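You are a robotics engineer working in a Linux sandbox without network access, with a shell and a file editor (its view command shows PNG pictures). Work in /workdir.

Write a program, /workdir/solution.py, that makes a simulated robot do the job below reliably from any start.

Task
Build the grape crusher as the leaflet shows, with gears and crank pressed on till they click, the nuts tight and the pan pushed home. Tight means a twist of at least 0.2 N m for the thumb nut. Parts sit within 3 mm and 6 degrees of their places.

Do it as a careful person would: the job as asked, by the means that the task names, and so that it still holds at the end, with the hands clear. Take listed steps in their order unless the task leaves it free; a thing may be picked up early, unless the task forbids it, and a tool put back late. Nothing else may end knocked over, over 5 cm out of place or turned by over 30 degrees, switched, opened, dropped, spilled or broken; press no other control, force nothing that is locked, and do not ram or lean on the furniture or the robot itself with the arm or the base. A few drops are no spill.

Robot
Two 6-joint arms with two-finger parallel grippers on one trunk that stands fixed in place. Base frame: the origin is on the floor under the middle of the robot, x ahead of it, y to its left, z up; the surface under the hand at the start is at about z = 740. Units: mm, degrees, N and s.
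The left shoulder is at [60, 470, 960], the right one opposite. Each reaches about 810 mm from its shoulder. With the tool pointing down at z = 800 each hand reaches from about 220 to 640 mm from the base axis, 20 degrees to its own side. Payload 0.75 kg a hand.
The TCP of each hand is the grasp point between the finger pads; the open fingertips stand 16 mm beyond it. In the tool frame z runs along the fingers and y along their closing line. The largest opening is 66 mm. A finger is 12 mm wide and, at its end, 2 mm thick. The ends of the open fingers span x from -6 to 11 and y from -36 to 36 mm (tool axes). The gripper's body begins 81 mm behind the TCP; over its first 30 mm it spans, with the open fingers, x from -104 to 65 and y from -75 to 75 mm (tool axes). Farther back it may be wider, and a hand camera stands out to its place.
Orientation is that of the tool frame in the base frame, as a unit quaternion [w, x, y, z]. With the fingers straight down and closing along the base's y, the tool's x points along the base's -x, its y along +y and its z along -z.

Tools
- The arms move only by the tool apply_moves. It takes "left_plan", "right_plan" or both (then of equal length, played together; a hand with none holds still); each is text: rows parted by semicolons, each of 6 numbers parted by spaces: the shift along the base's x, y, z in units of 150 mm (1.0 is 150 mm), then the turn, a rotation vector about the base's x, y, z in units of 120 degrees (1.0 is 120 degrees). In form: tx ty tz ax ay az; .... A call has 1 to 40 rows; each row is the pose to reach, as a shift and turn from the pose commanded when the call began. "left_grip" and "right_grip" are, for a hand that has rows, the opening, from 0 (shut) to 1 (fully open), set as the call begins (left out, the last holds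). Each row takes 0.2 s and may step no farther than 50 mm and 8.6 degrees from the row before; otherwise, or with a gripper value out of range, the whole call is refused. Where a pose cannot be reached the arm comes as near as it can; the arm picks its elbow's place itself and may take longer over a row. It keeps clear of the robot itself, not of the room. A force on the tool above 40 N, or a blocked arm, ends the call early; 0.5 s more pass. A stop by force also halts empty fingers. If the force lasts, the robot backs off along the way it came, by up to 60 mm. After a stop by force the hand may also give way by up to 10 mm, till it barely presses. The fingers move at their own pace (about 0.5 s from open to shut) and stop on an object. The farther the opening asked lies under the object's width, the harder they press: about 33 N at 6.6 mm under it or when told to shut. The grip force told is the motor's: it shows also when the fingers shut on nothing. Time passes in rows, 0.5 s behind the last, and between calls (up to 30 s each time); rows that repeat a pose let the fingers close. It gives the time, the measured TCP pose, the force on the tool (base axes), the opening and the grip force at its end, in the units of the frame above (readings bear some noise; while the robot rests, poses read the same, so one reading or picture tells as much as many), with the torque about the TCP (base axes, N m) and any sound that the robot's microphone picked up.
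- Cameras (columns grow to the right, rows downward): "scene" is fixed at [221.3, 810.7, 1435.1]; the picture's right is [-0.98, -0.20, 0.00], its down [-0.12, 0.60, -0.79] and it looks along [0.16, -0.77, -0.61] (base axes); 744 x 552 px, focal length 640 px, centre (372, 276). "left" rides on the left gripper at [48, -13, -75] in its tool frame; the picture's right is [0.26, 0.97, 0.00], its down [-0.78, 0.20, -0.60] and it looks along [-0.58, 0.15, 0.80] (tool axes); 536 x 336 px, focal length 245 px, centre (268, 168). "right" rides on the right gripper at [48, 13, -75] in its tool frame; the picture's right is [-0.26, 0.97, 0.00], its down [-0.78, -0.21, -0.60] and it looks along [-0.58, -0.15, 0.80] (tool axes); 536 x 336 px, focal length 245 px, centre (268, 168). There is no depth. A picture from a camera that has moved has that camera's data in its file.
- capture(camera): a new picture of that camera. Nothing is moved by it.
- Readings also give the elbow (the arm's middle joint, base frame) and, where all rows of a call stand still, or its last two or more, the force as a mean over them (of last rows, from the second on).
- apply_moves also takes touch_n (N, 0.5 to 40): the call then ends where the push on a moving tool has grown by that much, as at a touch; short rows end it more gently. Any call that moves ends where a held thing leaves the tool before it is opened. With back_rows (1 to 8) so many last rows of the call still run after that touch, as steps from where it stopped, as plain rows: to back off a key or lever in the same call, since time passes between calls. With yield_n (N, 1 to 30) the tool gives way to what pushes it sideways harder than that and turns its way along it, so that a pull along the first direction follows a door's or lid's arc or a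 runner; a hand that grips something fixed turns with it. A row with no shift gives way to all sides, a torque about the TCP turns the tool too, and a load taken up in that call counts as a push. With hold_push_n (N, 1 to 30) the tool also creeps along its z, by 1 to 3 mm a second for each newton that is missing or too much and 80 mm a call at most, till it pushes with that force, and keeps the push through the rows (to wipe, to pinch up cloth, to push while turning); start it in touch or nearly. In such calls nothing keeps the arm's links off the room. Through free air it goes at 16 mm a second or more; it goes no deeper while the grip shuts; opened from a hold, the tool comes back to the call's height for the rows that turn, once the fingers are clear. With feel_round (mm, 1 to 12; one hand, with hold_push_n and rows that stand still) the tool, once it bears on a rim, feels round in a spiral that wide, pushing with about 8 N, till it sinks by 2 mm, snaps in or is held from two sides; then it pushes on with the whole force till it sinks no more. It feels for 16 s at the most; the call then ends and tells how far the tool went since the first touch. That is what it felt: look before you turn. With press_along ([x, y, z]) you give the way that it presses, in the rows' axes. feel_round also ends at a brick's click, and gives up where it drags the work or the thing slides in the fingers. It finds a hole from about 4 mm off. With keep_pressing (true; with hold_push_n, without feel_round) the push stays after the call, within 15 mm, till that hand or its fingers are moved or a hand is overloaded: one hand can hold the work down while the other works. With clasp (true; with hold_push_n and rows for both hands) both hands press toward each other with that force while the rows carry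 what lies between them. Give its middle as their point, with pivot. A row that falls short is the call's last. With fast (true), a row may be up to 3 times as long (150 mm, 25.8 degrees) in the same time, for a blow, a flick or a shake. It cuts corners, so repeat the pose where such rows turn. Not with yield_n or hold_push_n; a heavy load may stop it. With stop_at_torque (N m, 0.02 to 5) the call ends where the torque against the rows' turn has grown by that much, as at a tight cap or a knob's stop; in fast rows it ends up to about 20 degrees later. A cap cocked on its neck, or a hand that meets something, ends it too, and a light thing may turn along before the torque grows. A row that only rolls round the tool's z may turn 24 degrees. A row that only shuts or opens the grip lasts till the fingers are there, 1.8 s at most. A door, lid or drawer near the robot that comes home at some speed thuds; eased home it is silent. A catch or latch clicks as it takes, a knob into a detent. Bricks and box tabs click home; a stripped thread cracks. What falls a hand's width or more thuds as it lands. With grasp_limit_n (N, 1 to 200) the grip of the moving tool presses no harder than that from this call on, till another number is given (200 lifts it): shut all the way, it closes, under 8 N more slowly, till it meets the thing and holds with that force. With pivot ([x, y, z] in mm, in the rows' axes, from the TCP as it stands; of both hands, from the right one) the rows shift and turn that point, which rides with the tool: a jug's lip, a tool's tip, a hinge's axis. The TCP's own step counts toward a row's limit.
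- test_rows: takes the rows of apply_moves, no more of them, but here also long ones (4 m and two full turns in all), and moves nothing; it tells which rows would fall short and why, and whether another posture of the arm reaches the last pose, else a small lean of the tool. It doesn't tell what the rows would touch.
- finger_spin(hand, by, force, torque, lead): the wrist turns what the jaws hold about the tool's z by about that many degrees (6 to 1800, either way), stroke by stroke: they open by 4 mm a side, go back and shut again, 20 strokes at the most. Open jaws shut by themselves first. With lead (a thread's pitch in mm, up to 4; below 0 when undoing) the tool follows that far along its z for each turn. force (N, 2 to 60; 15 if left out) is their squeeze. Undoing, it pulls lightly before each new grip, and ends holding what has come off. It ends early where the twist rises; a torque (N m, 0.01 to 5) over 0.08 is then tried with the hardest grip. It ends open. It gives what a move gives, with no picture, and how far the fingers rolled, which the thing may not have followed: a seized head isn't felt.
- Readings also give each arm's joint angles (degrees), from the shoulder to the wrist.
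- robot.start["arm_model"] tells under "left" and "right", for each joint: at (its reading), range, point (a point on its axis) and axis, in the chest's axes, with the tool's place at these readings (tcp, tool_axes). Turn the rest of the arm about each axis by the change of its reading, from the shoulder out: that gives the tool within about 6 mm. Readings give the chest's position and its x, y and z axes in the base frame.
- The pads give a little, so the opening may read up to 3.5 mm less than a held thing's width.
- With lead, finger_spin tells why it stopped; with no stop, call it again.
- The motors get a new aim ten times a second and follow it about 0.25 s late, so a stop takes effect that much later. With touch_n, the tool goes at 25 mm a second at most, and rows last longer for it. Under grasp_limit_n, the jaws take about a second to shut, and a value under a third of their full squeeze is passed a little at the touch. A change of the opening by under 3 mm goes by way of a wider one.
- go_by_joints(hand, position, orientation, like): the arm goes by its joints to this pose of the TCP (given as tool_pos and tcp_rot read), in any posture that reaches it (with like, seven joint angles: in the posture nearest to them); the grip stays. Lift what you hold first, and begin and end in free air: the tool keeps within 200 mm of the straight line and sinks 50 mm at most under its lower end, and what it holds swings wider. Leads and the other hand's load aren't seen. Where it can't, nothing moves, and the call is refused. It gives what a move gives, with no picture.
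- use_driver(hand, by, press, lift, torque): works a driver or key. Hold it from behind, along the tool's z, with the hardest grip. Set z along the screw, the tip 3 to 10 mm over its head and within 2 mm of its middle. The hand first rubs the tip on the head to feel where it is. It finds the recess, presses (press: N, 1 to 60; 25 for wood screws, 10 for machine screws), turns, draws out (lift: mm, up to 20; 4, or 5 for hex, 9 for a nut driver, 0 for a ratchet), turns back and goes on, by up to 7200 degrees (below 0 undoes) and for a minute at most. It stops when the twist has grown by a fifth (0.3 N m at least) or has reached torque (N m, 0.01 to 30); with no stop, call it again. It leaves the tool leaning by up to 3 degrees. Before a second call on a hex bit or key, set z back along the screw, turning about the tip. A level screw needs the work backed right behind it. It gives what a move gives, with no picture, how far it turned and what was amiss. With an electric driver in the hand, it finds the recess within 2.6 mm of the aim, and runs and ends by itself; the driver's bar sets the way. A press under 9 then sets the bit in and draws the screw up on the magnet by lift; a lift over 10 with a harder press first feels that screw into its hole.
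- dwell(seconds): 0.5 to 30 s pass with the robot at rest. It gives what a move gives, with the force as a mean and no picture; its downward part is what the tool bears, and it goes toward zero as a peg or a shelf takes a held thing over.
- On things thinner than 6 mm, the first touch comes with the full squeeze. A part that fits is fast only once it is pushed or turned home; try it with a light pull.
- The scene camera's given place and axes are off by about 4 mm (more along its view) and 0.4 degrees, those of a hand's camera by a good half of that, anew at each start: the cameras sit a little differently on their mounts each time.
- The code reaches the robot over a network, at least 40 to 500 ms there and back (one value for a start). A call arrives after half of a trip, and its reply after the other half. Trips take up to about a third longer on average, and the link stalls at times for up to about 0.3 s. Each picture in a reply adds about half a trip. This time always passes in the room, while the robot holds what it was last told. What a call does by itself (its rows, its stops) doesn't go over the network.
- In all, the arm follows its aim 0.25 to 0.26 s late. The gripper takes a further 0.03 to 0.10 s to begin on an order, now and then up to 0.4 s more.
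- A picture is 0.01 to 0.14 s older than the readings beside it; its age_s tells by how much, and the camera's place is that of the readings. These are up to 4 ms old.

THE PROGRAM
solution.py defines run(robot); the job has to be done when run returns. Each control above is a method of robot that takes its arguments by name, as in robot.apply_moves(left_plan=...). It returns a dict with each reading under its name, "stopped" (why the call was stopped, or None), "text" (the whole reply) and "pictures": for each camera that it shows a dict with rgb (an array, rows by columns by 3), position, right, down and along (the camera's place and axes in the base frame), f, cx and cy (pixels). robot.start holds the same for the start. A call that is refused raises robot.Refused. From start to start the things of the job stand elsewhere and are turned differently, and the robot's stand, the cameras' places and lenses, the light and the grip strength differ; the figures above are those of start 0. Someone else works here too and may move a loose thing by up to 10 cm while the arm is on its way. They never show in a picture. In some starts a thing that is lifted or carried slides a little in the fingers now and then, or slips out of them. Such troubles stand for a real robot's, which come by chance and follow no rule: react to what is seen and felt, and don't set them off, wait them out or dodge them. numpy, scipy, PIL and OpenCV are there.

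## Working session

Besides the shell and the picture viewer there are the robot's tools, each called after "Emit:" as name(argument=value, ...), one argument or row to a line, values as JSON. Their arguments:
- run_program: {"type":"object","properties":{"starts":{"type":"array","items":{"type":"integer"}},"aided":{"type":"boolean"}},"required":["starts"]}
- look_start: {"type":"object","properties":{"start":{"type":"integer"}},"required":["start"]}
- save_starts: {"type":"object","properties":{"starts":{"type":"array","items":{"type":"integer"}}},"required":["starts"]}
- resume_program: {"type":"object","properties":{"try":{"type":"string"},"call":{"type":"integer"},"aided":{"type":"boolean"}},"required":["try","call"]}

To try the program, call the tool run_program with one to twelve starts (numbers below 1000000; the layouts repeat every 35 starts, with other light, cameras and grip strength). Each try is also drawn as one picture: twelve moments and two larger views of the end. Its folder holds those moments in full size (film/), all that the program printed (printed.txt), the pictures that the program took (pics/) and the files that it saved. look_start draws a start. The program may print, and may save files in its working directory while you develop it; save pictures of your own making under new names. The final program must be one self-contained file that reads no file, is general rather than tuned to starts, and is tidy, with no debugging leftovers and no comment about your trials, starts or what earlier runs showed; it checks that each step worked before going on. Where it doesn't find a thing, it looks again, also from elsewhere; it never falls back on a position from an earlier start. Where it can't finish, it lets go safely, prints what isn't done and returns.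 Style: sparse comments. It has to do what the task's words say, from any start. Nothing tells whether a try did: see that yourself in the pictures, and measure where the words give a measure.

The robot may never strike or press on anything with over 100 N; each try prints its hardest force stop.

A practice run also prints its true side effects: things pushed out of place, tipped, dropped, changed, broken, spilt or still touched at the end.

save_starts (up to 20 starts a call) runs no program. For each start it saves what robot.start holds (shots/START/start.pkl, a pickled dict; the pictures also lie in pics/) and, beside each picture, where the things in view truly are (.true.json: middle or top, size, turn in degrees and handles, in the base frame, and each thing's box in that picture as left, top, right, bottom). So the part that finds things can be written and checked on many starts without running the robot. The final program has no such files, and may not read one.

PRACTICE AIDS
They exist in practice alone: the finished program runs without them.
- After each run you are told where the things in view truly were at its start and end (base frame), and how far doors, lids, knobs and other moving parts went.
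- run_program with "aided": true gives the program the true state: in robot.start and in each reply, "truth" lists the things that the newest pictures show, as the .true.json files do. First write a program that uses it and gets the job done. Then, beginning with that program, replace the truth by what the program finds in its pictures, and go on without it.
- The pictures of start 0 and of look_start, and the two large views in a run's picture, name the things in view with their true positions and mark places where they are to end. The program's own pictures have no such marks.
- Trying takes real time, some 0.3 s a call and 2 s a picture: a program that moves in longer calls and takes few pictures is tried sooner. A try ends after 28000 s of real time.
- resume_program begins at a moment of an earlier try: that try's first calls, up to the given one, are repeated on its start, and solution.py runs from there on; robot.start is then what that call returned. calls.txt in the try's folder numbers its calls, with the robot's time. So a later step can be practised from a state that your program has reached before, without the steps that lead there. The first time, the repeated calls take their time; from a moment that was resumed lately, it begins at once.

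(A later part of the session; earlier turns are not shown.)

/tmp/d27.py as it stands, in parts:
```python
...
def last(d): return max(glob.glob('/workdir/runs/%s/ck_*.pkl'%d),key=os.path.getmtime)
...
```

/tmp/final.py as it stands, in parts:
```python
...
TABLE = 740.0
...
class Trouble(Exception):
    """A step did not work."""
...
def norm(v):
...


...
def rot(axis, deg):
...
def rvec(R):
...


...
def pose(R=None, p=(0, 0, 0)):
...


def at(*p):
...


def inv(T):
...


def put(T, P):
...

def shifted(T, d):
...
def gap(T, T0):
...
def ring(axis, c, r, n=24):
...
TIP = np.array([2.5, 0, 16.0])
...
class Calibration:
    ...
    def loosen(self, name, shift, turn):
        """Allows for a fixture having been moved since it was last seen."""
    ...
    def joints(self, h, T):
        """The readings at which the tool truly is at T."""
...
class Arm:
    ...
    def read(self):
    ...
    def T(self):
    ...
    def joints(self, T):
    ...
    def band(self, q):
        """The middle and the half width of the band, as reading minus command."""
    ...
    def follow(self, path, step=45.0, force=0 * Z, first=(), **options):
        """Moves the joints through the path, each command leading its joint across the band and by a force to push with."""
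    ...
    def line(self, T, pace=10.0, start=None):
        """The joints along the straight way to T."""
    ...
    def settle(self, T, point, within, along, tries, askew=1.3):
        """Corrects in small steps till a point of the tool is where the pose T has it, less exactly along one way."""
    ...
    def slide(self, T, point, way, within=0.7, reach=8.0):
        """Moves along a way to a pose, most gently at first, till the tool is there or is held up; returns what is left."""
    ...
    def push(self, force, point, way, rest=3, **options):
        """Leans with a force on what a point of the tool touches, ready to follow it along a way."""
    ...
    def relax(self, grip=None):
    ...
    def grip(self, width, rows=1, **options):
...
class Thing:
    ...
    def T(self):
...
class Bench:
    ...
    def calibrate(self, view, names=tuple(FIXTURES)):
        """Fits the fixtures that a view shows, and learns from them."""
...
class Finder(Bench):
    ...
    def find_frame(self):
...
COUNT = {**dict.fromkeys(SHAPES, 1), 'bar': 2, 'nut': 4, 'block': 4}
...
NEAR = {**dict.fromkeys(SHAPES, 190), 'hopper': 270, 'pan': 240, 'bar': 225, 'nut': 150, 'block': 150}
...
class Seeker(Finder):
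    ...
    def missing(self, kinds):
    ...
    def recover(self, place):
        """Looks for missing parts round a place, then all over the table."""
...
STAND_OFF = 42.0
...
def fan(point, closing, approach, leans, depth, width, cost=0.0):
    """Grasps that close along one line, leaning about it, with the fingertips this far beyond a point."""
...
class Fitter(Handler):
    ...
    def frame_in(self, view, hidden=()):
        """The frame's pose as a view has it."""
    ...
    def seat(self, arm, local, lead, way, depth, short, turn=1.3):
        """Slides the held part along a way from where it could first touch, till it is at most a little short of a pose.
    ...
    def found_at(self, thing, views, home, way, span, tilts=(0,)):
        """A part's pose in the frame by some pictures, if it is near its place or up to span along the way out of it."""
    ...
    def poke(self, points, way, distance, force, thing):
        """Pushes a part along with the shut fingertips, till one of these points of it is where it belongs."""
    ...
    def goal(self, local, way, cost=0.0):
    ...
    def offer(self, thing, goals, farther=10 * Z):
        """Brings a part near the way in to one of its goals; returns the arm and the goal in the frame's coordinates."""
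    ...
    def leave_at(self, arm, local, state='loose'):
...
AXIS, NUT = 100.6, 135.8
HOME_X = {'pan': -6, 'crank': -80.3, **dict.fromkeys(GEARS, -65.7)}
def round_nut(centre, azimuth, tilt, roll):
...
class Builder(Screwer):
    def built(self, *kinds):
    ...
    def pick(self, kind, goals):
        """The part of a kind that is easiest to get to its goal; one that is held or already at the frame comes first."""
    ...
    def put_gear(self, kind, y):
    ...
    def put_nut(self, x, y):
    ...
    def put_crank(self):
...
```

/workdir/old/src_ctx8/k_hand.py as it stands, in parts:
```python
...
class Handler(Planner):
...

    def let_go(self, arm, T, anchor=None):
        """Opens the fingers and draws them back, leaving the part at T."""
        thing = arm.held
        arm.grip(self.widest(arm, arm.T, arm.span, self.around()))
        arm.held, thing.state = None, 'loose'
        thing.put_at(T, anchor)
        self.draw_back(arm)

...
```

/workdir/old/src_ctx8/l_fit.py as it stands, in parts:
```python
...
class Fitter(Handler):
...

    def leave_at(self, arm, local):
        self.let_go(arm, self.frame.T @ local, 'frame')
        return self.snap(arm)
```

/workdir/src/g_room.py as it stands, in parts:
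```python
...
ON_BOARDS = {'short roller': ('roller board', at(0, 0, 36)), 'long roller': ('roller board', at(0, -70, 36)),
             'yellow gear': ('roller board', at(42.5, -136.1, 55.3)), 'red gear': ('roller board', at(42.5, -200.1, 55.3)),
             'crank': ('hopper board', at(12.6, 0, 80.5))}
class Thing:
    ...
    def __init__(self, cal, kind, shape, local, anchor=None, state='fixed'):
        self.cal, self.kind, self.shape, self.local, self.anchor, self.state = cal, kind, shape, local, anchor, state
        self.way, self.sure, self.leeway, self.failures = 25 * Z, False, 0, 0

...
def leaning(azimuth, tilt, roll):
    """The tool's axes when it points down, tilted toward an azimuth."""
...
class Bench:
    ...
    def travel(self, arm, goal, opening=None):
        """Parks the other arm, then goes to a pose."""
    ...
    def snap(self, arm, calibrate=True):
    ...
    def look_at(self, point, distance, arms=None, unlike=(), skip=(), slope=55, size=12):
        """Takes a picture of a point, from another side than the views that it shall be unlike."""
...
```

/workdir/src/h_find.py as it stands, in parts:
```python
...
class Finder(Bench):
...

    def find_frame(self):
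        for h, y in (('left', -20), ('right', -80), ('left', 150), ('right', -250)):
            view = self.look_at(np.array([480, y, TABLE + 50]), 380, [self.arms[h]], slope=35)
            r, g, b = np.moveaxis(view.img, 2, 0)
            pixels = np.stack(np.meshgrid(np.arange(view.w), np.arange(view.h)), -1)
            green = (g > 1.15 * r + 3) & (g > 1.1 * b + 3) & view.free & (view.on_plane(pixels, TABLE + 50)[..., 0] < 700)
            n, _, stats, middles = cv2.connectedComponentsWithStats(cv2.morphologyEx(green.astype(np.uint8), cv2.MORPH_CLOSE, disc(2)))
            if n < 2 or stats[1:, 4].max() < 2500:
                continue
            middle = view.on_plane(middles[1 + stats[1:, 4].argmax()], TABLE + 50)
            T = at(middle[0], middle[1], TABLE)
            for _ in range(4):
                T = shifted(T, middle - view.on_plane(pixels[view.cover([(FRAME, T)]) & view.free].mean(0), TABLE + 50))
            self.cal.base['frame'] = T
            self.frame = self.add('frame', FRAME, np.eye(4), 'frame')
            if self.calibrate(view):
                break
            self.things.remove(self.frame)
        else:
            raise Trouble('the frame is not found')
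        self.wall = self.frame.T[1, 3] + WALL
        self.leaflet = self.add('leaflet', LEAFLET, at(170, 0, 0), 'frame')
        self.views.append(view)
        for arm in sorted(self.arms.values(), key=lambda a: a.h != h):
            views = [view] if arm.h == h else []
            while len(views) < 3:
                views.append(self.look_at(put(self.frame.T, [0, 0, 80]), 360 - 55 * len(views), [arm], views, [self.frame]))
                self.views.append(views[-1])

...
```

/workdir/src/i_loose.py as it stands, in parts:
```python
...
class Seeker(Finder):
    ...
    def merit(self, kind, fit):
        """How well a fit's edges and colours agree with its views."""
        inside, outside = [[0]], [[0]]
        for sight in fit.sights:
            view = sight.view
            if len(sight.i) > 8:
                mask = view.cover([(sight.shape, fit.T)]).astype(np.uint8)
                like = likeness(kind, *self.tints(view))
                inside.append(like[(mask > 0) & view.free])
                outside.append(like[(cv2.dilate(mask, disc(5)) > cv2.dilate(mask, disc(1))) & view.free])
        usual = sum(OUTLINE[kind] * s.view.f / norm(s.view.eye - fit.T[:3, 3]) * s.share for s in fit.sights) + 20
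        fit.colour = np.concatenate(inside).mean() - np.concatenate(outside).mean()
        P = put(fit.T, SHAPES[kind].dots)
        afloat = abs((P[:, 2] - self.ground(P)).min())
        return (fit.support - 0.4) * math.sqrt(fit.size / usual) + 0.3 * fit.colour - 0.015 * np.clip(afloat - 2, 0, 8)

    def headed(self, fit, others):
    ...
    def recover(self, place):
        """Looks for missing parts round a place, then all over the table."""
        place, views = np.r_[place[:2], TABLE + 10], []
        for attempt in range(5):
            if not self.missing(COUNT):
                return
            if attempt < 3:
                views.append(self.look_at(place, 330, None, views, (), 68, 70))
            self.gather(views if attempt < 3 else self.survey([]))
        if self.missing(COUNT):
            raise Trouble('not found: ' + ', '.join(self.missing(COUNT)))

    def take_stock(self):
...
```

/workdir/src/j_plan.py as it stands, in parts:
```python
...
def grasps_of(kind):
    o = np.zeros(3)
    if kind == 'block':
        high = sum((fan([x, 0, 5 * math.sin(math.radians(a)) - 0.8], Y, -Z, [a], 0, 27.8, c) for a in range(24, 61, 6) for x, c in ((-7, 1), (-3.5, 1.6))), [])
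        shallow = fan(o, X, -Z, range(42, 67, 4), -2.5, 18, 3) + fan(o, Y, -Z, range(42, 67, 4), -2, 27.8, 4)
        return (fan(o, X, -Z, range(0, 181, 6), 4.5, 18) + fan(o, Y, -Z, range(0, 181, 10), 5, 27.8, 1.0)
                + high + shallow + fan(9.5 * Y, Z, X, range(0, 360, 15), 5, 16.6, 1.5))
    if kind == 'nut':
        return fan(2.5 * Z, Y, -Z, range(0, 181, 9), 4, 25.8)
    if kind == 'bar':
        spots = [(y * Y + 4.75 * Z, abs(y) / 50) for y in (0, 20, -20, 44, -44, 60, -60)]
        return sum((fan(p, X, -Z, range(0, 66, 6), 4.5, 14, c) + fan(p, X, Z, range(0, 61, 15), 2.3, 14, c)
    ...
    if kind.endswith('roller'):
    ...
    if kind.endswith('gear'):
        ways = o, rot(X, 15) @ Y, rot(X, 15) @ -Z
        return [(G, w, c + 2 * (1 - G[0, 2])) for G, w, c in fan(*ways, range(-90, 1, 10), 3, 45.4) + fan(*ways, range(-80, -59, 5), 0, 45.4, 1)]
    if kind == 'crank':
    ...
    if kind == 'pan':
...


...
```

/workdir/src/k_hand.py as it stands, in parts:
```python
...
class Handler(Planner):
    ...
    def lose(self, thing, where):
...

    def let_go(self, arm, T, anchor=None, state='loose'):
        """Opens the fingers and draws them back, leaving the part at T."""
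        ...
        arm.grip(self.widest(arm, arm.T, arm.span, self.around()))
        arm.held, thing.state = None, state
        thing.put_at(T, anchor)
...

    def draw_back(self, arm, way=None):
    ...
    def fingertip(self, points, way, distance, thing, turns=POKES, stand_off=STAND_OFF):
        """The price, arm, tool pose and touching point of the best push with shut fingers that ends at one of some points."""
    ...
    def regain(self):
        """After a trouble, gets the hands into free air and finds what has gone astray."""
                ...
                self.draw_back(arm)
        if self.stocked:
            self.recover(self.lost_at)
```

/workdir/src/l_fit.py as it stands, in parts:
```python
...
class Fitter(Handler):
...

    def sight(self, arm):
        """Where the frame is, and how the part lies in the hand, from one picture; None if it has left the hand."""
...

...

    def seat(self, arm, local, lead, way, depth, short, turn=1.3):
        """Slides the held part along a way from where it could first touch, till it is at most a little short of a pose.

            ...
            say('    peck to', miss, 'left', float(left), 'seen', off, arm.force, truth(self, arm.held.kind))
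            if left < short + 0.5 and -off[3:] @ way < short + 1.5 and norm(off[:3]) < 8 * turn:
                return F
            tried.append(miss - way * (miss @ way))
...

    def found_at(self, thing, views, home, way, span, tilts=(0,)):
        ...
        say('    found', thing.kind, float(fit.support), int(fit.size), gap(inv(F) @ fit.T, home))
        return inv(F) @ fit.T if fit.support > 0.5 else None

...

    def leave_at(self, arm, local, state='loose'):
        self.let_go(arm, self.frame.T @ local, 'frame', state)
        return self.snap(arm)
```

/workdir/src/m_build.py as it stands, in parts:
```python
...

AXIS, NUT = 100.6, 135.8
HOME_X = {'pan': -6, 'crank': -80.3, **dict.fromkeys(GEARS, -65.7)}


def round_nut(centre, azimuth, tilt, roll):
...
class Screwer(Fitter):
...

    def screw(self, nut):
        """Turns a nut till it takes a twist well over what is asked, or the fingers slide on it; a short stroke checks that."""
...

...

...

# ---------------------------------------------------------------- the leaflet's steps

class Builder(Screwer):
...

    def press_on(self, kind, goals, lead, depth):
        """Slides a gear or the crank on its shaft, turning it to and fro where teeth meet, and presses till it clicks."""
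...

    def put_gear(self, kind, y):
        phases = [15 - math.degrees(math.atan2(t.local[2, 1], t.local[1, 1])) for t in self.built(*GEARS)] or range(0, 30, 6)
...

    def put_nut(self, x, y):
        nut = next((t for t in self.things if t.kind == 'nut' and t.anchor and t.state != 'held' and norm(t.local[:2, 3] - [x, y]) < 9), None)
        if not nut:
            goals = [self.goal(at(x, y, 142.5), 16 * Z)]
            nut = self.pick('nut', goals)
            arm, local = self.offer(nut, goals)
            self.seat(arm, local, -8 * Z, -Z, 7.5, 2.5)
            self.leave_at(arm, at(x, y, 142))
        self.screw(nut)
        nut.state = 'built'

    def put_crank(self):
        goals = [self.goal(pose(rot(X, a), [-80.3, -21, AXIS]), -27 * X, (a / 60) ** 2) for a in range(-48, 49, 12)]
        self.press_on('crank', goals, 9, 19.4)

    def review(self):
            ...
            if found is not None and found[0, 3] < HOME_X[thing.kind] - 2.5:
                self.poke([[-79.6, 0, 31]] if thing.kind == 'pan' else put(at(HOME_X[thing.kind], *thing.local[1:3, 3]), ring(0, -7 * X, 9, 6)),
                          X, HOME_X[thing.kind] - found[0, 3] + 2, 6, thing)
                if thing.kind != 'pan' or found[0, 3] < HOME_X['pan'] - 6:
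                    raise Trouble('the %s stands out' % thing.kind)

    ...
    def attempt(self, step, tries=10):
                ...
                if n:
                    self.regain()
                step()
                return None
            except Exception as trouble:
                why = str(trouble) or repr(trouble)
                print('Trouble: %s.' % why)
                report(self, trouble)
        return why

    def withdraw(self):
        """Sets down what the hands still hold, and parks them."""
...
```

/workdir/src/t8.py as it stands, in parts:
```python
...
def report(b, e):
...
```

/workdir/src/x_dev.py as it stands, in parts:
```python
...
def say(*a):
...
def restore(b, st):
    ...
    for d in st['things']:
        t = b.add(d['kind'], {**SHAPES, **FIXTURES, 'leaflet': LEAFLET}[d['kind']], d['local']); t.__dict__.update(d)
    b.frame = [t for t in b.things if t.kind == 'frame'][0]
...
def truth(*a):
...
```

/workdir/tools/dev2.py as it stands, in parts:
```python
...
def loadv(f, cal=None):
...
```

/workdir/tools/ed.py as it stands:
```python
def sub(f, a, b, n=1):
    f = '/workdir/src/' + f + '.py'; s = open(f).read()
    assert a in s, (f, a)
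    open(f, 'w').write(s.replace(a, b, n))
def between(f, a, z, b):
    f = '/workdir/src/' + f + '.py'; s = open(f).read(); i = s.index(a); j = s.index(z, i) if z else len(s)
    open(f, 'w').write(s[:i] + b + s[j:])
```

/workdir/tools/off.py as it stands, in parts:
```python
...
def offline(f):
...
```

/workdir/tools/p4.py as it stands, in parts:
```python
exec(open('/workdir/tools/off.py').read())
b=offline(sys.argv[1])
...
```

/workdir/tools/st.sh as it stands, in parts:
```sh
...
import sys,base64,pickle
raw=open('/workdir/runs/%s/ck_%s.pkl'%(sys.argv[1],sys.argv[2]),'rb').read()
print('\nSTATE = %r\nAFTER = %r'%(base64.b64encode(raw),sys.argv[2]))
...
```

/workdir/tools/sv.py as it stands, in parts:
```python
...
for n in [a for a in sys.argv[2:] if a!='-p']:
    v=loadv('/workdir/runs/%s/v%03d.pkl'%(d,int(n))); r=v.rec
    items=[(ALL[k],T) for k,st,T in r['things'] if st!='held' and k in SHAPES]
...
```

```bash
cd /workdir && sed -n 62,250p src/j_plan.py
```

```text
    """A pose at which a part may be taken or left; way leads out of it. A twisted grasp turns the part as it shuts."""

    def __init__(self, T, way, cost=0.0, role='table', twist=(0, 0, 0)):
        self.T, self.way, self.cost, self.role, self.twist = T, np.asarray(way, float), cost, role, np.asarray(twist, float)

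    def tools(self, grasps, spins):
        T = self.T @ spins @ grasps[:, None]
        if self.twist.any():
            tips = T[..., :3, :3] @ TIP + T[..., :3, 3]
            T[..., :3, :3] = rmat(self.twist) @ T[..., :3, :3]
            T[..., :3, 3] = tips - T[..., :3, :3] @ TIP
        return T


class Grasp:
    """The tool's pose at a station, and the pose of the part between its shut fingers."""

    def __init__(self, arm, T, width, station, part):
        self.arm, self.T, self.width, self.station, self.part = arm, T, width, station, part
        self.spare = 5 if station.role == 'goal' else 7 + 0.25 * norm(station.twist)


class Planner(Seeker):
    """Finds how to take a part and get it to a goal, setting it down or handing it over on the way if need be."""

    grasp_lists = {}

    def free_spots(self, thing, avoid=()):
        """Level places with room round them for a part, well spread."""
        size = max(thing.shape.radius * 0.75, 30)
        P = lattice(np.arange(-200, 160, 20), np.arange(-560, 500, 20), [0]) + self.frame.T[:3, 3]
        rims = np.array([self.ground(P + d) for d in ring(2, 0, min(thing.shape.radius, 62) + 6, 12)])
        P[:, 2] = rims[0] + 12
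        others = [(t.shape, t.T) for t in self.things if t is not thing and t.state != 'held' and not t.kind.endswith('board')]
        posts = [(np.vstack(t.shape.solids[1:]), t.T) for t in self.things if t.kind.endswith('board')]
        room = np.min([shape.depth(put(inv(T), P)) for shape, T in others + list(avoid)], 0)
        for V, T in posts:
            room = np.minimum(room, np.linalg.norm(put(T, V)[:, None, :2] - P[:, :2], axis=2).min(0))
        reach = np.min([np.linalg.norm(P - shoulder(h), axis=1) for h in SIDE], 0)
        room = np.minimum(room, P[:, 1] - self.wall - 70)
        keep = (np.ptp(rims, axis=0) == 0) & (room > size + 8) & (reach < 680) & (reach > 370) & (P[:, 0] - self.frame.T[0, 3] > EDGE + 25 + size)
        P, score, spots = P[keep], np.minimum(room[keep], size + 40) - 0.06 * np.linalg.norm(P[keep] - self.frame.T[:3, 3] + 130 * X, axis=1), []
        while len(P) and len(spots) < 14:
            spots.append(P[score.argmax()])
            far = np.linalg.norm(P - spots[-1], axis=1) > 55
            P, score = P[far], score[far]
        return spots

    def stopovers(self, thing, avoid=()):
        sides = enumerate(SIDES_UP[thing.kind][:{'block': 4, 'nut': 3}.get(thing.kind, 1)])
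        stations = [Station(self.laid(thing.shape, rot(Z, a) @ onto(up, Z), p), 25 * Z, 1.5 * (n > 0) + norm(p - thing.T[:3, 3]) / 400)
                    for (n, (up, period)), p in itertools.product(sides, self.free_spots(thing, avoid)) for a in range(0, period, 30 if n else 15)]
        if thing.kind == 'bar':
            stations += [Station(pose(rot(Z, a) @ rot(X, b) @ rot(Y, c), [400, 0, 1010]), 0 * Z, 1.5, 'air')
                         for a in range(0, 180, 30) for b in (-40, 0, 40, 90) for c in range(0, 360, 30)]
        return stations

    def reach_costs(self, h, T, way, stand_off=STAND_OFF):
        """A quick price for tool poses, from the arm's posture and the table alone."""
        cost = np.full(T.shape[:-2], np.inf)
        body = HANDS[h][1]
        ok = (T[..., 2, 2] < 0.3) & (T[..., 2, :3] @ body.V[::3].T + T[..., 2, 3:] > TABLE + 8).all(-1)
        T = T[ok]
        back, out = T.copy(), T.copy()
        back[:, :3, 3] -= T[:, :3, 2] * stand_off
        out[:, :3, 3] += way
        q = [self.cal.roughly(h, U) for U in (T, back, out)]
        swing = np.maximum(np.abs(q[1] - q[0]).max(1), np.abs(q[2] - q[0]).max(1))
        lean = 0.8 * (1 + T[:, 2, 2]) + 4 * np.minimum(T[:, 2, 0], 0) ** 2
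        lean += 2 * np.maximum(1 - (q[0][:, 4] - 10) / 30, 0) ** 2 + self.distaste(h, T)
        cost[ok] = np.nan_to_num(strain(q[0]) + 0.5 * np.maximum(strain(q[1]), strain(q[2])) + (swing / 30) ** 4 + lean, nan=np.inf, posinf=np.inf)
        return cost

    def blindness(self, h, T):
        """A price for tool poses whose camera sees little of the frame."""
        C = T @ self.cal.mount(h)
        Q = (put(self.frame.T, LANDMARKS) - C[..., None, :3, 3]) @ C[..., :3, :3]
        seen = (np.abs(Q[..., 0]) < Q[..., 2]) & (Q[..., 1] > -0.62 * Q[..., 2]) & (Q[..., 1] < 0.25 * Q[..., 2])
        return 3 * np.maximum(1 - seen.sum(-1) / 4, 0) ** 2

    def crowding(self, thing, grasp, others, least):
        """The price of how little room a grasp leaves at a station."""
        h, T, way, wide = grasp.arm.h, grasp.T, grasp.station.way, grasp.width + grasp.spare
        room, price = self.room(h, T, wide, others), 0
        if room > least and grasp.station.twist.any():
            room = min(room, self.room(h, T, wide + 4, [(thing.shape, thing.T)]) + 1)
            price = 4 * (apart_all(thing.shape, shifted(grasp.part, 3 * Z), others, 6) < -1)
        if room > least:
            near = min(self.room(h, shifted(T, -T[:3, 2] * d), wide, others) for d in (12, 26, STAND_OFF))
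            room = min(room, near, *(self.room(h, shifted(T, way * share), grasp.width, others) for share in (0.5, 1)))
        if room > least and grasp.station.role == 'table':
            room = min(room, self.gap_to(thing.shape, shifted(grasp.part, 6 * Z), others, 6) * 2 - 3)
        return price + 1.5 * (1 - room / 8) ** 2 + 1.5 * max(2.2 - room, 0) if room > least else np.inf

    def starts(self, thing, twisted):
        """Where a part is, and the twists that a grasp may have against it."""
        twists = [0 * Z]
        if twisted and thing.state == 'loose' and not thing.anchor and thing.kind in ('block', 'bar', 'nut'):
            leans = [thing.T[:3, 1] * a for a in (0, -10, 10, -20, 20)] if thing.kind == 'bar' else [0 * Z]
            twists = [rvec(rot(Z, a) @ rmat(lean)) for a in (0, -12, 12, -24, 24, -33, 33, -41, 41, -48, 48) for lean in leans]
        return [Station(thing.T, thing.way, (norm(t) / 12) ** 2, 'start', t) for t in twists]

    def plan(self, thing, goals, stopovers=(), twisted=False):
        """The cheapest chain of grasps from where a part is to a goal, as (take, leave) pairs, and its price."""
        kind, arms = thing.kind, list(self.arms.values())
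        if kind not in self.grasp_lists:
            self.grasp_lists[kind] = [g for g in grasps_of(kind) if usable(kind, *g[:2])]
        classes = [(arm, *g) for arm in arms for g in self.grasp_lists[kind]]
        holder = next((a for a in arms if a.held is thing), None)
        if holder:
            classes.append((holder, inv(holder.hold), holder.span, 0.0))
        starts = self.starts(thing, twisted)
        stations, S = starts + list(goals) + list(stopovers), spins(kind)
        G, widths, hands = np.array([c[1] for c in classes]), np.array([c[2] for c in classes]), np.array([c[0].h for c in classes])
        table = np.empty((len(stations), len(classes), len(S)), np.float32)
        for (m, station), h in itertools.product(enumerate(stations), SIDE):
            T = station.tools(G[hands == h], S)
            table[m, hands == h] = self.reach_costs(h, T, station.way) + station.cost / 2
            table[m, hands == h] += 30 * (norm(station.twist) > 30) * (widths[hands == h, None] > 19)
            if station.role == 'goal':
                table[m, hands == h] += self.blindness(h, at(*station.way) @ T)
        table += np.array([c[3] for c in classes])[:, None] / 2
        if holder:
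            table[0], table[0, -1] = np.inf, 0
            table[1:1 + len(goals), -1] += 10 * holder.worn
        air = np.array([s.role == 'air' for s in stations])
        others, checked = self.around(thing), {(0, len(classes) - 1, 0)} if holder else set()
        costs, other_hand = table.min(2), hands[:, None] != np.array(list(SIDE))
        for _ in range(4000):
            chain, price = cheapest(costs, len(starts), len(starts) + len(goals), air, other_hand, len(classes) - 1 if holder else None)
            if not chain:
                break
            steps, sound = [], True
            for m, k in chain:
                n = int(table[m, k].argmin())
                T = stations[m].tools(G[k:k + 1], S[n:n + 1])[0, 0]
                steps.append(Grasp(classes[k][0], T, classes[k][2], stations[m], T @ inv(G[k])))
                if sound and (m, k, n) not in checked:
                    checked.add((m, k, n))
                    extra = self.crowding(thing, steps[-1], others, -1 if holder and k == len(classes) - 1 else 0.7)
                    table[m, k, n] += extra
                    costs[m, k], sound = table[m, k].min(), extra < 0.25
            for i in range(1, len(steps) - 1, 2):
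                give, take = steps[i:i + 2]
                if sound and give.station.role == 'air' and not self.can_pass(give, take):
                    costs[chain[i + 1]], sound = np.inf, False
            if sound:
                return list(zip(steps[::2], steps[1::2])), price
        return None, np.inf

    def best_plan(self, thing, goals, avoid=()):
        legs, price = self.plan(thing, goals)
        if price > 5:
            legs, price = self.plan(thing, goals, (), True)
        if price > 7.5:
            legs, price = self.plan(thing, goals, self.stopovers(thing, avoid), True)
        return legs, price

    def can_pass(self, give, take):
        giver = self.hand_parts(give.arm.h, give.T, give.width + 12)
        return (norm(give.T[:3, 3] - take.T[:3, 3]) > 38 and angle(give.T[:3, 2], take.T[:3, 2]) > 70
                and min(self.room(take.arm.h, shifted(take.T, -take.T[:3, 2] * d), take.width + 14, giver, 14) for d in (0, STAND_OFF)) > 12)


def cheapest(costs, starts, first, air, other_hand, held):
    """The best chain of (station, grasp), by up to four grasps. The stations are starts, goals and, from first on, stopovers.

    In the air a part can only pass from one hand to the other."""
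    values, moves = [costs[starts:first].min(0)], []
    for _ in range(3 if len(costs) > first else 0):
        onward = costs[first:] + values[-1]
        if held is not None:
            onward[:, held] = np.inf
        by_hand = np.stack([np.where(air[first:, None] & ~other_hand[:, j], np.inf, onward) for j in (0, 1)])
        then, rest = by_hand.argmin(2), by_hand.min(2)
        mine = other_hand[:, 0].astype(int)
        total = costs[first:] + rest[mine].T + 3.0
        via = total.argmin(0)
        moves.append((first + via, then[mine, via]))
        values.append(total.min(0))
    totals = costs[:starts].min(0) + np.array(values)
    legs, k = np.unravel_index(totals.argmin(), totals.shape)
    price, chain = float(totals[legs, k]), [(costs[:starts, k].argmin(), k)]
    if not np.isfinite(price):
        return None, price
    for via, then in moves[:legs][::-1]:
        chain += [(via[k], k), (via[k], then[k])]
        k = then[k]
    return chain + [(starts + costs[starts:first, k].argmin(), k)], price
```

```bash
cd /workdir && python - <<'E'
exec(open('/workdir/tools/ed.py').read())
sub('j_plan',"""        return fan(2.5 * Z, Y, -Z, range(0, 181, 9), 4, 25.8)
""","""        upturned = (fan((5 - math.cos(math.radians(a)) - 6 * math.sin(math.radians(a))) * Z, Y, Z, [a], 1, 25.8, 1.5) for a in range(27, 64, 6))
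        return sum(upturned, fan(2.5 * Z, Y, -Z, range(0, 181, 9), 4, 25.8))
""")
sub('i_loose',"""        return (fit.support - 0.4) * math.sqrt(fit.size / usual) + 0.3 * fit.colour - 0.015 * np.clip(afloat - 2, 0, 8)
""","""        merit = (fit.support - 0.4) * math.sqrt(fit.size / usual) + 0.3 * fit.colour - 0.015 * np.clip(afloat - 2, 0, 8)
        if kind == 'nut':
            # The edges of a collar that points up are faint, so the height has to tell.
            merit += 0.06 * (fit.T[2, 2] < -0.9) - 0.03 * np.clip(afloat - 2.5, 0, 3)
        return merit
""")
E
sed -i 's/^for d in sorted(glob.glob(.\/workdir\/runs\/04\[25\]_start\*.)):$/for d in []:/; s/^for f in sorted(glob.glob(.\/workdir\/shots.*$/for f in []:/' /tmp/e11.py; python /tmp/e11.py; python /tmp/e10.py
```

```text
[]
[ 395.67 -221.9   745.52]
[395.4, -221.6, 748] -50 -80 9.7 [('start:r/w25/lean45', 'table:r/w25/lean45'), ('table:r/w25/lean8', 'goal:r/w25/lean81')] 2.0
[395.4, -221.6, 748] 50 80 12.1 [('start:r/w25/lean45', 'table:r/w25/lean45'), ('table:l/w25/lean17', 'goal:l/w25/lean72')] 3.8
[320, -400, 748] -50 -80 10.4 [('start:r/w25/lean39', 'table:r/w25/lean51'), ('table:r/w25/lean8', 'goal:r/w25/lean81')] 2.6
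[320, -400, 748] 50 80 12.8 [('start:r/w25/lean39', 'table:r/w25/lean51'), ('table:l/w25/lean17', 'goal:l/w25/lean72')] 4.1
[690, -320, 748] -50 -80 11.5 [('start:r/w25/lean33', 'table:r/w25/lean57'), ('table:r/w25/lean8', 'goal:r/w25/lean81')] 1.9
[690, -320, 748] 50 80 13.8 [('start:r/w25/lean33', 'table:r/w25/lean58'), ('table:l/w25/lean17', 'goal:l/w25/lean72')] 2.9
[560, -500, 759] -50 -80 11.6 [('start:r/w25/lean45', 'table:r/w25/lean45'), ('table:r/w25/lean8', 'goal:r/w25/lean81')] 2.6
[560, -500, 759] 50 80 14.2 [('start:r/w25/lean45', 'table:r/w25/lean45'), ('table:l/w25/lean17', 'goal:l/w25/lean72')] 3.7
70 merit gap [-0.14  0.11  0.2   0.25  0.3 ] afloat [-5.54 -2.4  -1.8  -0.7   0.08  0.57]
106 226 0.93 [ 0.44  0.59 -0.27  0.36  0.49  1.51]
106 246 1.0 [ 0.52  0.85 -5.54  0.66  0.73 -0.97]
```

```bash
cd /workdir && cp -r src /tmp/src_045 && python - <<'E'
exec(open('/workdir/tools/ed.py').read())
sub('j_plan',"ways = o, rot(X, 15) @ Y, rot(X, 15) @ -Z","ways = -1.2 * X, rot(X, 15) @ Y, rot(X, 15) @ -Z")
sub('g_room',"self.way, self.sure, self.leeway, self.failures = 25 * Z, False, 0, 0","self.way, self.sure, self.leeway, self.failures, self.turned = 25 * Z, False, 0, 0, 0")
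sub('l_fit',"def seat(self, arm, local, lead, way, depth, short, turn=1.3):","def seat(self, arm, local, lead, way, depth, short, turn=1.3, play=np.inf):")
sub('l_fit',"""            if left < short + 0.5 and -off[3:] @ way < short + 1.5 and norm(off[:3]) < 8 * turn:
""","""            if left < short + 0.5 and -off[3:] @ way < short + 1.5 and norm(off[:3]) < 8 * turn and norm(np.cross(off[3:], way)) < play:
""")
sub('l_fit',"return inv(F) @ fit.T if fit.support > 0.5 else None","return inv(F) @ fit.T if fit.support > (0.62 if thing.kind == 'nut' else 0.5) else None")
sub('l_fit','''    def sight(self, arm):''','''    def find_frame(self):
        """Looks at the frame anew from two sides, since it may have been pushed."""
        self.cal.loosen('frame', 5, 2)
        views, arms = [], [arm for arm in self.arms.values() if not arm.held]
        parts = [t for t in self.things if t.anchor == 'frame' and t.state != 'held']
        while len(views) < 4 and sum(name == 'frame' for _, _, name, *_ in self.cal.seen) < 2:
            views.append(self.look_at(put(self.frame.T, [-30, 0, 75]), 250, arms, views, [self.frame] + parts, 38))
        self.shaken = False
        say('    frame now', self.frame.T[:3, 3], rvec(self.frame.T[:3, :3])[2], len(views))

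    def sight(self, arm):''')
between('m_build','    def screw(self, nut):','# ---------------------------------------------------------------- the leaflet','''    def on_stud(self, nut, view):
        """Makes sure that a nut is on its stud, by a picture or else from two more sides."""
        views = []
        while not view or self.found_at(nut, [view], at(*nut.local[:2, 3], NUT - 2), Z, 12) is None:
            if len(views) == 2:
                self.lose(nut, nut.T)
            view = self.look_at(nut.T[:3, 3], NEAR['nut'], None, views, [nut], 50)
            views.append(view)

    def wring(self, arm, arcs, checking):
        """Turns a nut that may be tight along some arcs, and tells whether it is.

        Its corners force the fingers apart as they slide on it, which takes more twist than is asked."""
        arm.grip(0)
        least, tight = arm.width, False
        for arc in arcs:
            stop = arm.follow(arc, force=-2 * Z, grip=0, free=False, stop_at_torque=0.25)
            tight |= bool(stop) or arm.width > least + 0.35 or arm.torque[2] > (0.28 if checking else 0.2)
            say('    wring', least, arm.width, arm.torque[2], (stop or '')[30:55], tight)
            least = min(least, arm.width)
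            if stop or least < 21.5 or tight and not checking:
                break
        return tight or least < 21.5 and not checking

    def screw(self, nut):
        """Turns a nut down till it is tight; a short stroke checks that."""
        arm, azimuths, tilt, roll = self.stroke(nut)
        say('    stroke', arm.h, azimuths[0], azimuths[-1], tilt, roll)
        middle, place = azimuths[len(azimuths) // 2], nut.local[:3, 3].copy()

        def tool(azimuth):
            return round_nut(put(F, place), azimuth, tilt, roll)

        def arc(*turns):
            return [arm.joints(tool(a)) for a in turns]

        def azimuth_now():
            return min(np.linspace(azimuths[0], azimuths[-1], 200), key=lambda a: -np.trace(leaning(a, tilt, roll).T @ arm.T[:3, :3]))

        F = self.frame.T
        self.travel(arm, tool(middle) @ at(0, 0, -STAND_OFF), 37)
        F, arm.inside, now, self.shaken = self.frame_in(self.snap(arm)), arm.T[:3, 3], middle, True
        arm.follow(arm.line(tool(now)))
        seen, sank, misses, signs, hard = -np.inf, nut.turned, 0, 0, False
        for stroke in itertools.count():
            if arm.follow(arc(now, *azimuths[azimuths > now][::-1]), first=[arm.q - arm.band(arm.q)[0]], grip=37):
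                raise Trouble('the fingers met something beside a nut')
            if nut.turned > seen + 350 or hard:
                view, seen = self.snap(arm, False), nut.turned
                F, found = self.frame_in(view, [(nut.shape, nut.T)]), self.found_at(nut, [view], at(*place[:2], NUT - 2), Z, 12)
                misses = misses + 1 if found is None else 0
                if found is not None:
                    place = np.r_[0.3 * place[:2] + 0.7 * found[:2, 3], np.clip(found[2, 3], NUT - 0.5, 146)]
                if place[2] < nut.local[2, 3] - 1.2:
                    nut.local[2, 3], sank = place[2], nut.turned
                if misses > 1 or nut.turned > sank + 1700:
                    raise Trouble('a nut is not seen to get tight')
            low = hard or nut.turned > FREE_RUN
            arm.settle(tool(azimuths[0]), TIP, 1.3 if low else 2.3, Z, 2, 9)
            if low:
                parts = np.split(azimuths[1:7], [2, 4]) if hard else np.split(azimuths[1:], [2 + stroke % 2])
                hard = self.wring(arm, [arc(*part) for part in parts if len(part)], hard)
            else:
                stop = arm.follow(arc(*azimuths[1:]), force=-Z * (7 if place[2] > NUT + 4 else 2), first=[arm.aim] * 2, grip=0, free=False, stop_at_torque=0.4)
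                hard = bool(stop) or arm.torque[2] > 0.28 or arm.width < 21.5
            if not 15 < arm.width < 28:
                raise Trouble('the fingers did not close on a nut as they should')
            now, signs = azimuth_now(), signs + 1 if hard else max(signs - 0.5, 0)
            nut.turned += azimuths[0] - now + 7
            say('    turn', float(place[2]), 'w', arm.width, 'by', float(azimuths[0] - now), 'tip', put(inv(F) @ arm.T, TIP) - place, arm.force, arm.torque, 'H' * int(hard), truth(self, 'nut', place), 't', float(self.link.last['time']))
            if low or hard:
                arm.relax(37)
            if signs >= (2 if place[2] < NUT + (3.5 if nut.turned > FREE_RUN else 1) else 5):
                break
        nut.state = 'built'
        if abs(now - middle) > 12:
            arm.follow(arc(*np.linspace(now, middle, 2 + int(abs(now - middle) / 7.5))))
        self.draw_back(arm)
        say('    screwed', nut.turned)


''')
sub('m_build',"AXIS, NUT = 100.6, 135.8\n","AXIS, NUT = 100.6, 135.8\nFREE_RUN = 1980  # degrees that a nut surely turns before it bears on the hopper\nPRESSES = (5, 0, -1.2), (8, 0, -2), (8, -4, 0), (8, 4, -2)\n")
between('m_build','    def press_on(self, kind','    def put_gear(','''    def slide_on(self, thing, goals, lead, depth):
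        """Slides a gear or the crank on its shaft, turning it to and fro where teeth meet, presses it and lets go."""
        arm, local = self.offer(thing, goals, -8 * X)
        clicks, turn = self.link.clicks, 0
        try:
            F = self.seat(arm, shifted(local, (7 - depth) * X), lead * X, X, 7, 3)
            point, ahead = put(arm.hold, lead * X), F[:3, 0]
            for turn in (0, 7, -7, 13, -13, 4, -4):
                T = F @ local @ pose(rot(X, turn)) @ inv(arm.hold)
                if turn:
                    arm.follow(arm.line(shifted(T, -ahead * (left + 2.5))), 10, free=False)
                left = arm.slide(T, point, ahead, 1.5)
                say('    slide', turn, float(left), arm.force, truth(self, thing.kind))
                if left < 5 or self.link.clicks > clicks:
                    break
            for force in PRESSES:
                if self.link.clicks == clicks:
                    arm.push(F[:3, :3] @ force, point, ahead)
                    say('    push', force, gap(inv(F) @ arm.T @ arm.hold, local), arm.force, self.link.clicks - clicks)
            arm.relax()
            if (put(T, point) - put(arm.T, point)) @ ahead > 5:
                arm.worn = True
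                raise Trouble('the %s does not go on its shaft' % thing.kind)
        except Trouble:
            if self.link.clicks == clicks:
                raise
            arm.relax()
        self.cal.loosen('frame', 2, 1)
        local, thing.way = local @ pose(rot(X, turn)), self.frame.T[:3, 0] * -(depth + 7)
        found = self.found_at(thing, [self.leave_at(arm, local)], local, -X, depth)
        thing.local = local if found is None else pose(found[:3, :3], local[:3, 3])

    def push_in(self, thing, distance, force):
        """Pushes the pan, a gear or the crank toward the frame with a fingertip."""
        hub = put(at(HOME_X[thing.kind], *thing.local[1:3, 3]), ring(0, -6 * X, 9 if thing.kind == 'crank' else 11, 8))
        return self.poke([[-79.6, 0, 31]] if thing.kind == 'pan' else hub, X, distance, force, thing)

    def press_on(self, kind, goals, lead, depth):
        """Gets a gear or the crank to click. The fingers that hold it may be in the way; a fingertip then pushes it home."""
        if self.built(kind):
            return
        thing, clicks = self.pick(kind, []), self.link.clicks
        try:
            if thing.state == 'held' or thing.anchor != 'frame' or thing.failures % 3 == 0:
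                self.slide_on(thing, goals, lead, depth)
            for force in (6, 10):
                if self.link.clicks == clicks:
                    self.push_in(thing, 5, force)
        finally:
            if self.link.clicks > clicks and thing.state != 'held' and thing.anchor == 'frame':
                thing.state = 'built'
        if thing.state != 'built':
            raise Trouble('the %s does not click' % kind)

''')
between('m_build','    def put_nut(','    def put_crank(','''    def put_nut(self, x, y):
        nut = next((t for t in self.things if t.kind == 'nut' and t.anchor and t.state != 'held' and norm(t.local[:2, 3] - [x, y]) < 9), None)
        view = None
        if not nut:
            goals = [self.goal(at(x, y, 142.5), 16 * Z)]
            nut = self.pick('nut', goals)
            arm, local = self.offer(nut, goals)
            self.seat(arm, local, -8 * Z, -Z, 7.5, 2.5, play=3)
            view = self.leave_at(arm, at(x, y, 142))
        if nut.state != 'built':
            self.on_stud(nut, view)
            self.screw(nut)

''')
sub('m_build',"""                self.poke([[-79.6, 0, 31]] if thing.kind == 'pan' else put(at(HOME_X[thing.kind], *thing.local[1:3, 3]), ring(0, -7 * X, 9, 6)),
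                          X, HOME_X[thing.kind] - found[0, 3] + 2, 6, thing)
""","""                self.push_in(thing, HOME_X[thing.kind] - found[0, 3] + 2, 6)
""")
sub('m_build',"""                if n:
                    self.regain()
                step()
""","""                if n:
                    self.regain()
                if self.shaken:
                    self.find_frame()
                step()
""")
sub('m_build',"""                report(self, trouble)
""","""                report(self, trouble)
                if self.vain_searches > 1:
                    break
""")
sub('k_hand',"""        if self.stocked:
            self.recover(self.lost_at)""","""        if self.stocked:
            self.shaken = True
            self.recover(self.lost_at)""")
sub('i_loose',"""        if self.missing(COUNT):
            raise Trouble('not found: '""","""        if self.missing(COUNT):
            self.vain_searches += 1
            raise Trouble('not found: '""")
sub('l_fit',"""    def leave_at(self, arm, local, state='loose'):
        self.let_go(arm, self.frame.T @ local, 'frame', state)""","""    def leave_at(self, arm, local):
        self.let_go(arm, self.frame.T @ local, 'frame')""")
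sub('k_hand',"def let_go(self, arm, T, anchor=None, state='loose'):","def let_go(self, arm, T, anchor=None):")
sub('k_hand',"arm.held, thing.state = None, state","arm.held, thing.state = None, 'loose'")
E
sed -n '/^class Bench/,/def add/p' src/g_room.py; sed -n '/def fingertip/,/def nudge/p' src/k_hand.py; grep -h "found nut" runs/045_start{122,110,112,133,137}/log.txt | awk '{print $3}' | sort -n | head -12 | tr '\n' ' '; for s in 122 110 112 133 137; do sed -n '/checkpoint crank/,$p' runs/045_start$s/log.txt | grep "cal frame" | cut -c1-100; done
```

```text
class Bench:
    """What stands where, and how the hands get about and look."""

    def __init__(self, robot):
        self.link, self.cal, self.things, self.wall = Link(robot), Calibration(), [], -600.0
        self.frame, self.views, self.models, self.wood = None, [], {}, {}
        self.lost_at, self.stocked, self.bumped, self.shunned = np.array([450, 0, TABLE]), False, False, []
        self.arms = self.link.arms = {h: Arm(self.link, h, self.cal) for h in SIDE}

    def add(self, kind, shape, local, anchor=None, state='fixed'):
    def fingertip(self, points, way, distance, thing, turns=POKES, stand_off=STAND_OFF):
        """The price, arm, tool pose and touching point of the best push with shut fingers that ends at one of some points."""
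        others, options, best = self.around(thing), [], (np.inf,)
        tips = np.vstack([put(L, FINGER.solids[0][:4]) for L in jaws(0)])
        weights = np.exp(turns.transpose(0, 2, 1) @ way @ tips.T)
        touch = weights @ tips / weights.sum(1, keepdims=True)
        for arm, (k, point) in itertools.product(self.arms.values(), enumerate(points)):
            T = np.tile(np.eye(4), (len(turns), 1, 1))
            T[:, :3, :3], T[:, :3, 3] = turns, point - np.einsum('nij,nj->ni', turns, touch)
            cost = self.reach_costs(arm.h, T, -way * (distance + 12), stand_off) + (np.degrees(np.arccos(np.clip(turns[:, :, 2] @ way, -1, 1))) / 45) ** 2
            finger, body = HANDS[arm.h]
            corners = np.vstack([body.V] + [put(L, finger.dots[::40]) for L in jaws(0)])
            for i in np.flatnonzero(np.isfinite(cost)):
                options.append((cost[i] + 0.2 * k + 0.3 * (np.abs(arm.q - PARKED).max() < 8), arm, T[i], touch[i], corners))
        for cost, arm, T, tip, corners in sorted(options, key=lambda o: o[0]):
            if cost < best[0] and FRAME.depth(put(inv(self.frame.T) @ T, corners)).min() > 0.5:
                before, room = shifted(T, -way * (distance + 4)), self.room(arm.h, T, 0, others)
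                if room > 0.5:
                    room = min(room, self.room(arm.h, before, 0, others), self.room(arm.h, before, 0, [(thing.shape, thing.T)]) + 3)
                best = min(best, (cost + 4 * (1 - room / 8) ** 2 if room > 0.5 else np.inf, arm, T, tip), key=lambda b: b[0])
        return best

    def grasp_price(self, thing):
        return self.plan(thing, self.starts(thing, True), (), True)[1]

    def openness(self, P):
        """How good a place is for the hands: away from the frame and near a shoulder."""
        return 1.5 * min(FRAME.depth(put(inv(self.frame.T), P + 50 * Z)[None])[0], 100) - min(norm(P - shoulder(h)) for h in SIDE)

    def can_slide(self, thing, by):
        free = all(self.gap_to(thing.shape, shifted(thing.T, 4 * Z + by * share), self.around(thing), 2) > 0 for share in (0.3, 0.6, 1))
        return free and thing.T[0, 3] + by[0] > self.frame.T[0, 3] + EDGE + 45

    def scrape(self, thing, arm, start, end, tip, way, force=0 * Z):
        """Brings a fingertip from one pose along a way to a part, and moves the part by going on to another pose."""
        self.travel(arm, within_reach(arm.h, shifted(start, 20 * Z) if way[2] else start @ at(0, 0, -25)), 0)
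        before = thing.T
        self.refit(thing, self.snap(arm))
        start, end = (shifted(T, (thing.T - before)[:3, 3]) for T in (start, end))
        touch, arm.inside, thing.sure = shifted(start, 6 * way), arm.T[:3, 3], False
        arm.follow(arm.line(start))
        arm.settle(start, tip, 1.2, way, 3)
        by = put(end, tip) - put(touch, tip)
        thing.put_at(shifted(thing.T, 0.6 * by))
        thing.leeway = 0.5 * norm(by)
        arm.follow(arm.line(touch, 5) + arm.line(end, 5, touch), 10, force, free=False)
        say('    scraped', gap(arm.T, end), arm.force, (thing.T - before)[:3, 3] - 0.6 * by)
        self.draw_back(arm, 25 * Z if way[2] else -way * 8 - arm.T[:3, 2] * 30)

    def nudge(self, thing):
0.36 0.37 0.37 0.43 0.75 0.76 0.76 0.77 0.77 0.78 0.78 0.79     cal frame sup 0.81 size 633 strain 1.99 [ 0.06 -0.02  0.09  0.17  0.5  -0.3 ]
    cal frame sup 0.81 size 560 strain 0.18 [-0.02 -0.01  0.    0.05 -0.13 -0.09]
    cal frame sup 0.80 size 508 strain 1.99 [ 0.02 -0.    0.12  0.4  -0.46  0.19]
    cal frame sup 0.80 size 681 strain 4.81 [-0.15  0.09 -0.05  0.41 -0.78 -0.04]
    cal frame sup 0.76 size 674 strain 2.33 [-0.02  0.    0.02  0.73 -0.06  0.26]
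    cal frame sup 0.85 size 707 strain 1.24 [ 0.02  0.01 -0.01 -0.31  0.22 -0.26]
    cal frame sup 0.61 size 382 strain 6.91 [ 0.15  0.01 -0.61 -1.36 -1.18  0.67]
    cal frame sup 0.75 size 574 strain 2.68 [-0.03  0.01  0.19  0.89  0.6  -0.03]
    cal frame sup 0.78 size 695 strain 2.57 [ 0.02  0.03  0.12 -0.63 -0.31  0.07]
    cal frame sup 0.78 size 652 strain 5.39 [-0.02  0.02 -0.18 -0.77  0.39 -0.37]
```

```bash
cd /workdir && python - <<'E'
exec(open('/workdir/tools/ed.py').read())
sub('g_room',"""        self.lost_at, self.stocked, self.bumped, self.shunned = np.array([450, 0, TABLE]), False, False, []
""","""        self.lost_at, self.vain_searches, self.shunned = np.array([450, 0, TABLE]), 0, []
        self.stocked = self.bumped = self.shaken = False
""")
between('l_fit',"    def find_frame(self):","    def sight(self, arm):",'''    def find_frame(self):
        """Looks at the frame anew from two sides, since it may have been pushed."""
        views, arms, fits = [], [arm for arm in self.arms.values() if not arm.held], 0
        parts = [t for t in self.things if t.anchor == 'frame' and t.state != 'held']
        while len(views) < 5 and fits < 2:
            if not fits:
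                self.cal.loosen('frame', 4 + 3 * len(views), 1.5 + 0.5 * len(views))
            views.append(self.look_at(put(self.frame.T, [-40, 0, 65]), 240, arms, views, [self.frame] + parts, 35))
            fits = sum(name == 'frame' for _, _, name, *_ in self.cal.seen)
        self.shaken = False
        say('    frame now', self.frame.T[:3, 3], rvec(self.frame.T[:3, :3])[2], len(views))

''')
sub('x_dev',"t.__dict__.update(d)","t.__dict__.update(d)")
E
cat > /tmp/e12.py <<'E'
exec(open('/workdir/tools/off.py').read())
import re,copy
rng=np.random.default_rng(1)
for s in (122,110,112,133,137):
    d='/workdir/runs/045_start%d'%s
    t=open(d+'/log.txt').read().split('checkpoint crank')[1].split('checkpoint lastcheck')[0]; ns=[int(x) for x in re.findall(r'view (\d+)',t)][:2]
    out=[]
    for trial in range(5):
        b=offline(d+'/ck_lastcheck.pkl'); F0=b.frame.T
        b.things=[t for t in b.things if t.kind!='crank']
        b.cal.loosen('frame',4,1.5)
        a=rng.uniform(0,6.3); dx=np.array([math.cos(a),math.sin(a),rng.choice([-.35,.35])])*(0,3,6,9,13)[trial]
        b.cal.x=b.cal.x.copy(); b.cal.x[44:47]+=dx; b.cal.prior=(b.cal.x,b.cal.cov)
        for n in ns:
            v=loadv(d+'/v%03d.pkl'%n,b.cal); b.calibrate(v)
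        g=gap(b.frame.T,F0); out.append('%d:%.1f/%.1f'%(sum(x[2]=='frame' for x in b.cal.seen),norm(g[3:]),g[2]))
    print(s,out)
for s in (119,122,106,116,133):
    d='/workdir/runs/045_start%d'%s
    for ck,kind in (('yellow','yellow gear'),('red','red gear'),('crank','crank')):
        if not os.path.exists(d+'/ck_%s.pkl'%ck): continue
        b=offline(d+'/ck_%s.pkl'%ck); th=[t for t in b.things if t.kind==kind][0]
        def poke(points,way,distance,force,thing):
            F=b.frame.T; p,*push=b.fingertip(put(F,points),F[:3,:3]@way,distance,thing); print(s,kind,round(float(p),1),*((push[0].h,push[1][:3,2],put(inv(F)@push[1],push[2])) if push else ()))
        b.poke=poke; b.push_in(th,5,6)
E
time python /tmp/e12.py
```

```text
122 ['2:0.3/0.2', '2:0.4/0.6', '2:0.2/0.2', '2:0.1/0.0', '2:0.4/0.1']
110 ['2:0.5/0.0', '2:0.5/0.1', '2:0.5/0.0', '2:0.4/-0.1', '1:9.0/1.5']
112 ['2:0.2/-0.0', '2:0.3/-0.0', '2:0.3/0.0', '2:0.2/-0.0', '2:0.3/-0.3']
133 ['2:0.2/0.1', '1:0.6/0.2', '1:0.6/0.4', '2:0.9/0.8', '0:13.0/-4.5']
137 ['2:0.5/-0.0', '2:0.5/-0.1', '2:0.5/-0.1', '2:0.4/0.0', '2:0.4/0.0']
122 yellow gear 1.3 right [ 0.94  0.   -0.34] [-71.7  21.  111.6]
122 red gear 2.0 right [ 0.87  0.   -0.5 ] [-71.7 -21.  111.6]
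122 crank 3.0 left [ 0.84 -0.22 -0.5 ] [-86.3  -14.64 106.96]
106 yellow gear 1.4 right [ 0.94  0.   -0.34] [-71.7  21.  111.6]
106 red gear 1.5 right [ 0.87  0.   -0.5 ] [-71.7 -21.  111.6]
116 yellow gear 1.5 right [ 0.94  0.   -0.34] [-71.7  21.  111.6]
116 red gear 1.9 right [ 0.87  0.   -0.5 ] [-71.7 -21.  111.6]
133 yellow gear 1.4 right [ 0.91  0.24 -0.34] [-71.7  21.  111.6]
133 red gear 1.8 right [ 0.87  0.   -0.5 ] [-71.7 -21.  111.6]
133 crank 2.6 left [ 0.94  0.   -0.34] [-86.3 -21.  109.6]
real	0m32.661s
user	0m43.114s
sys	0m0.185s
```

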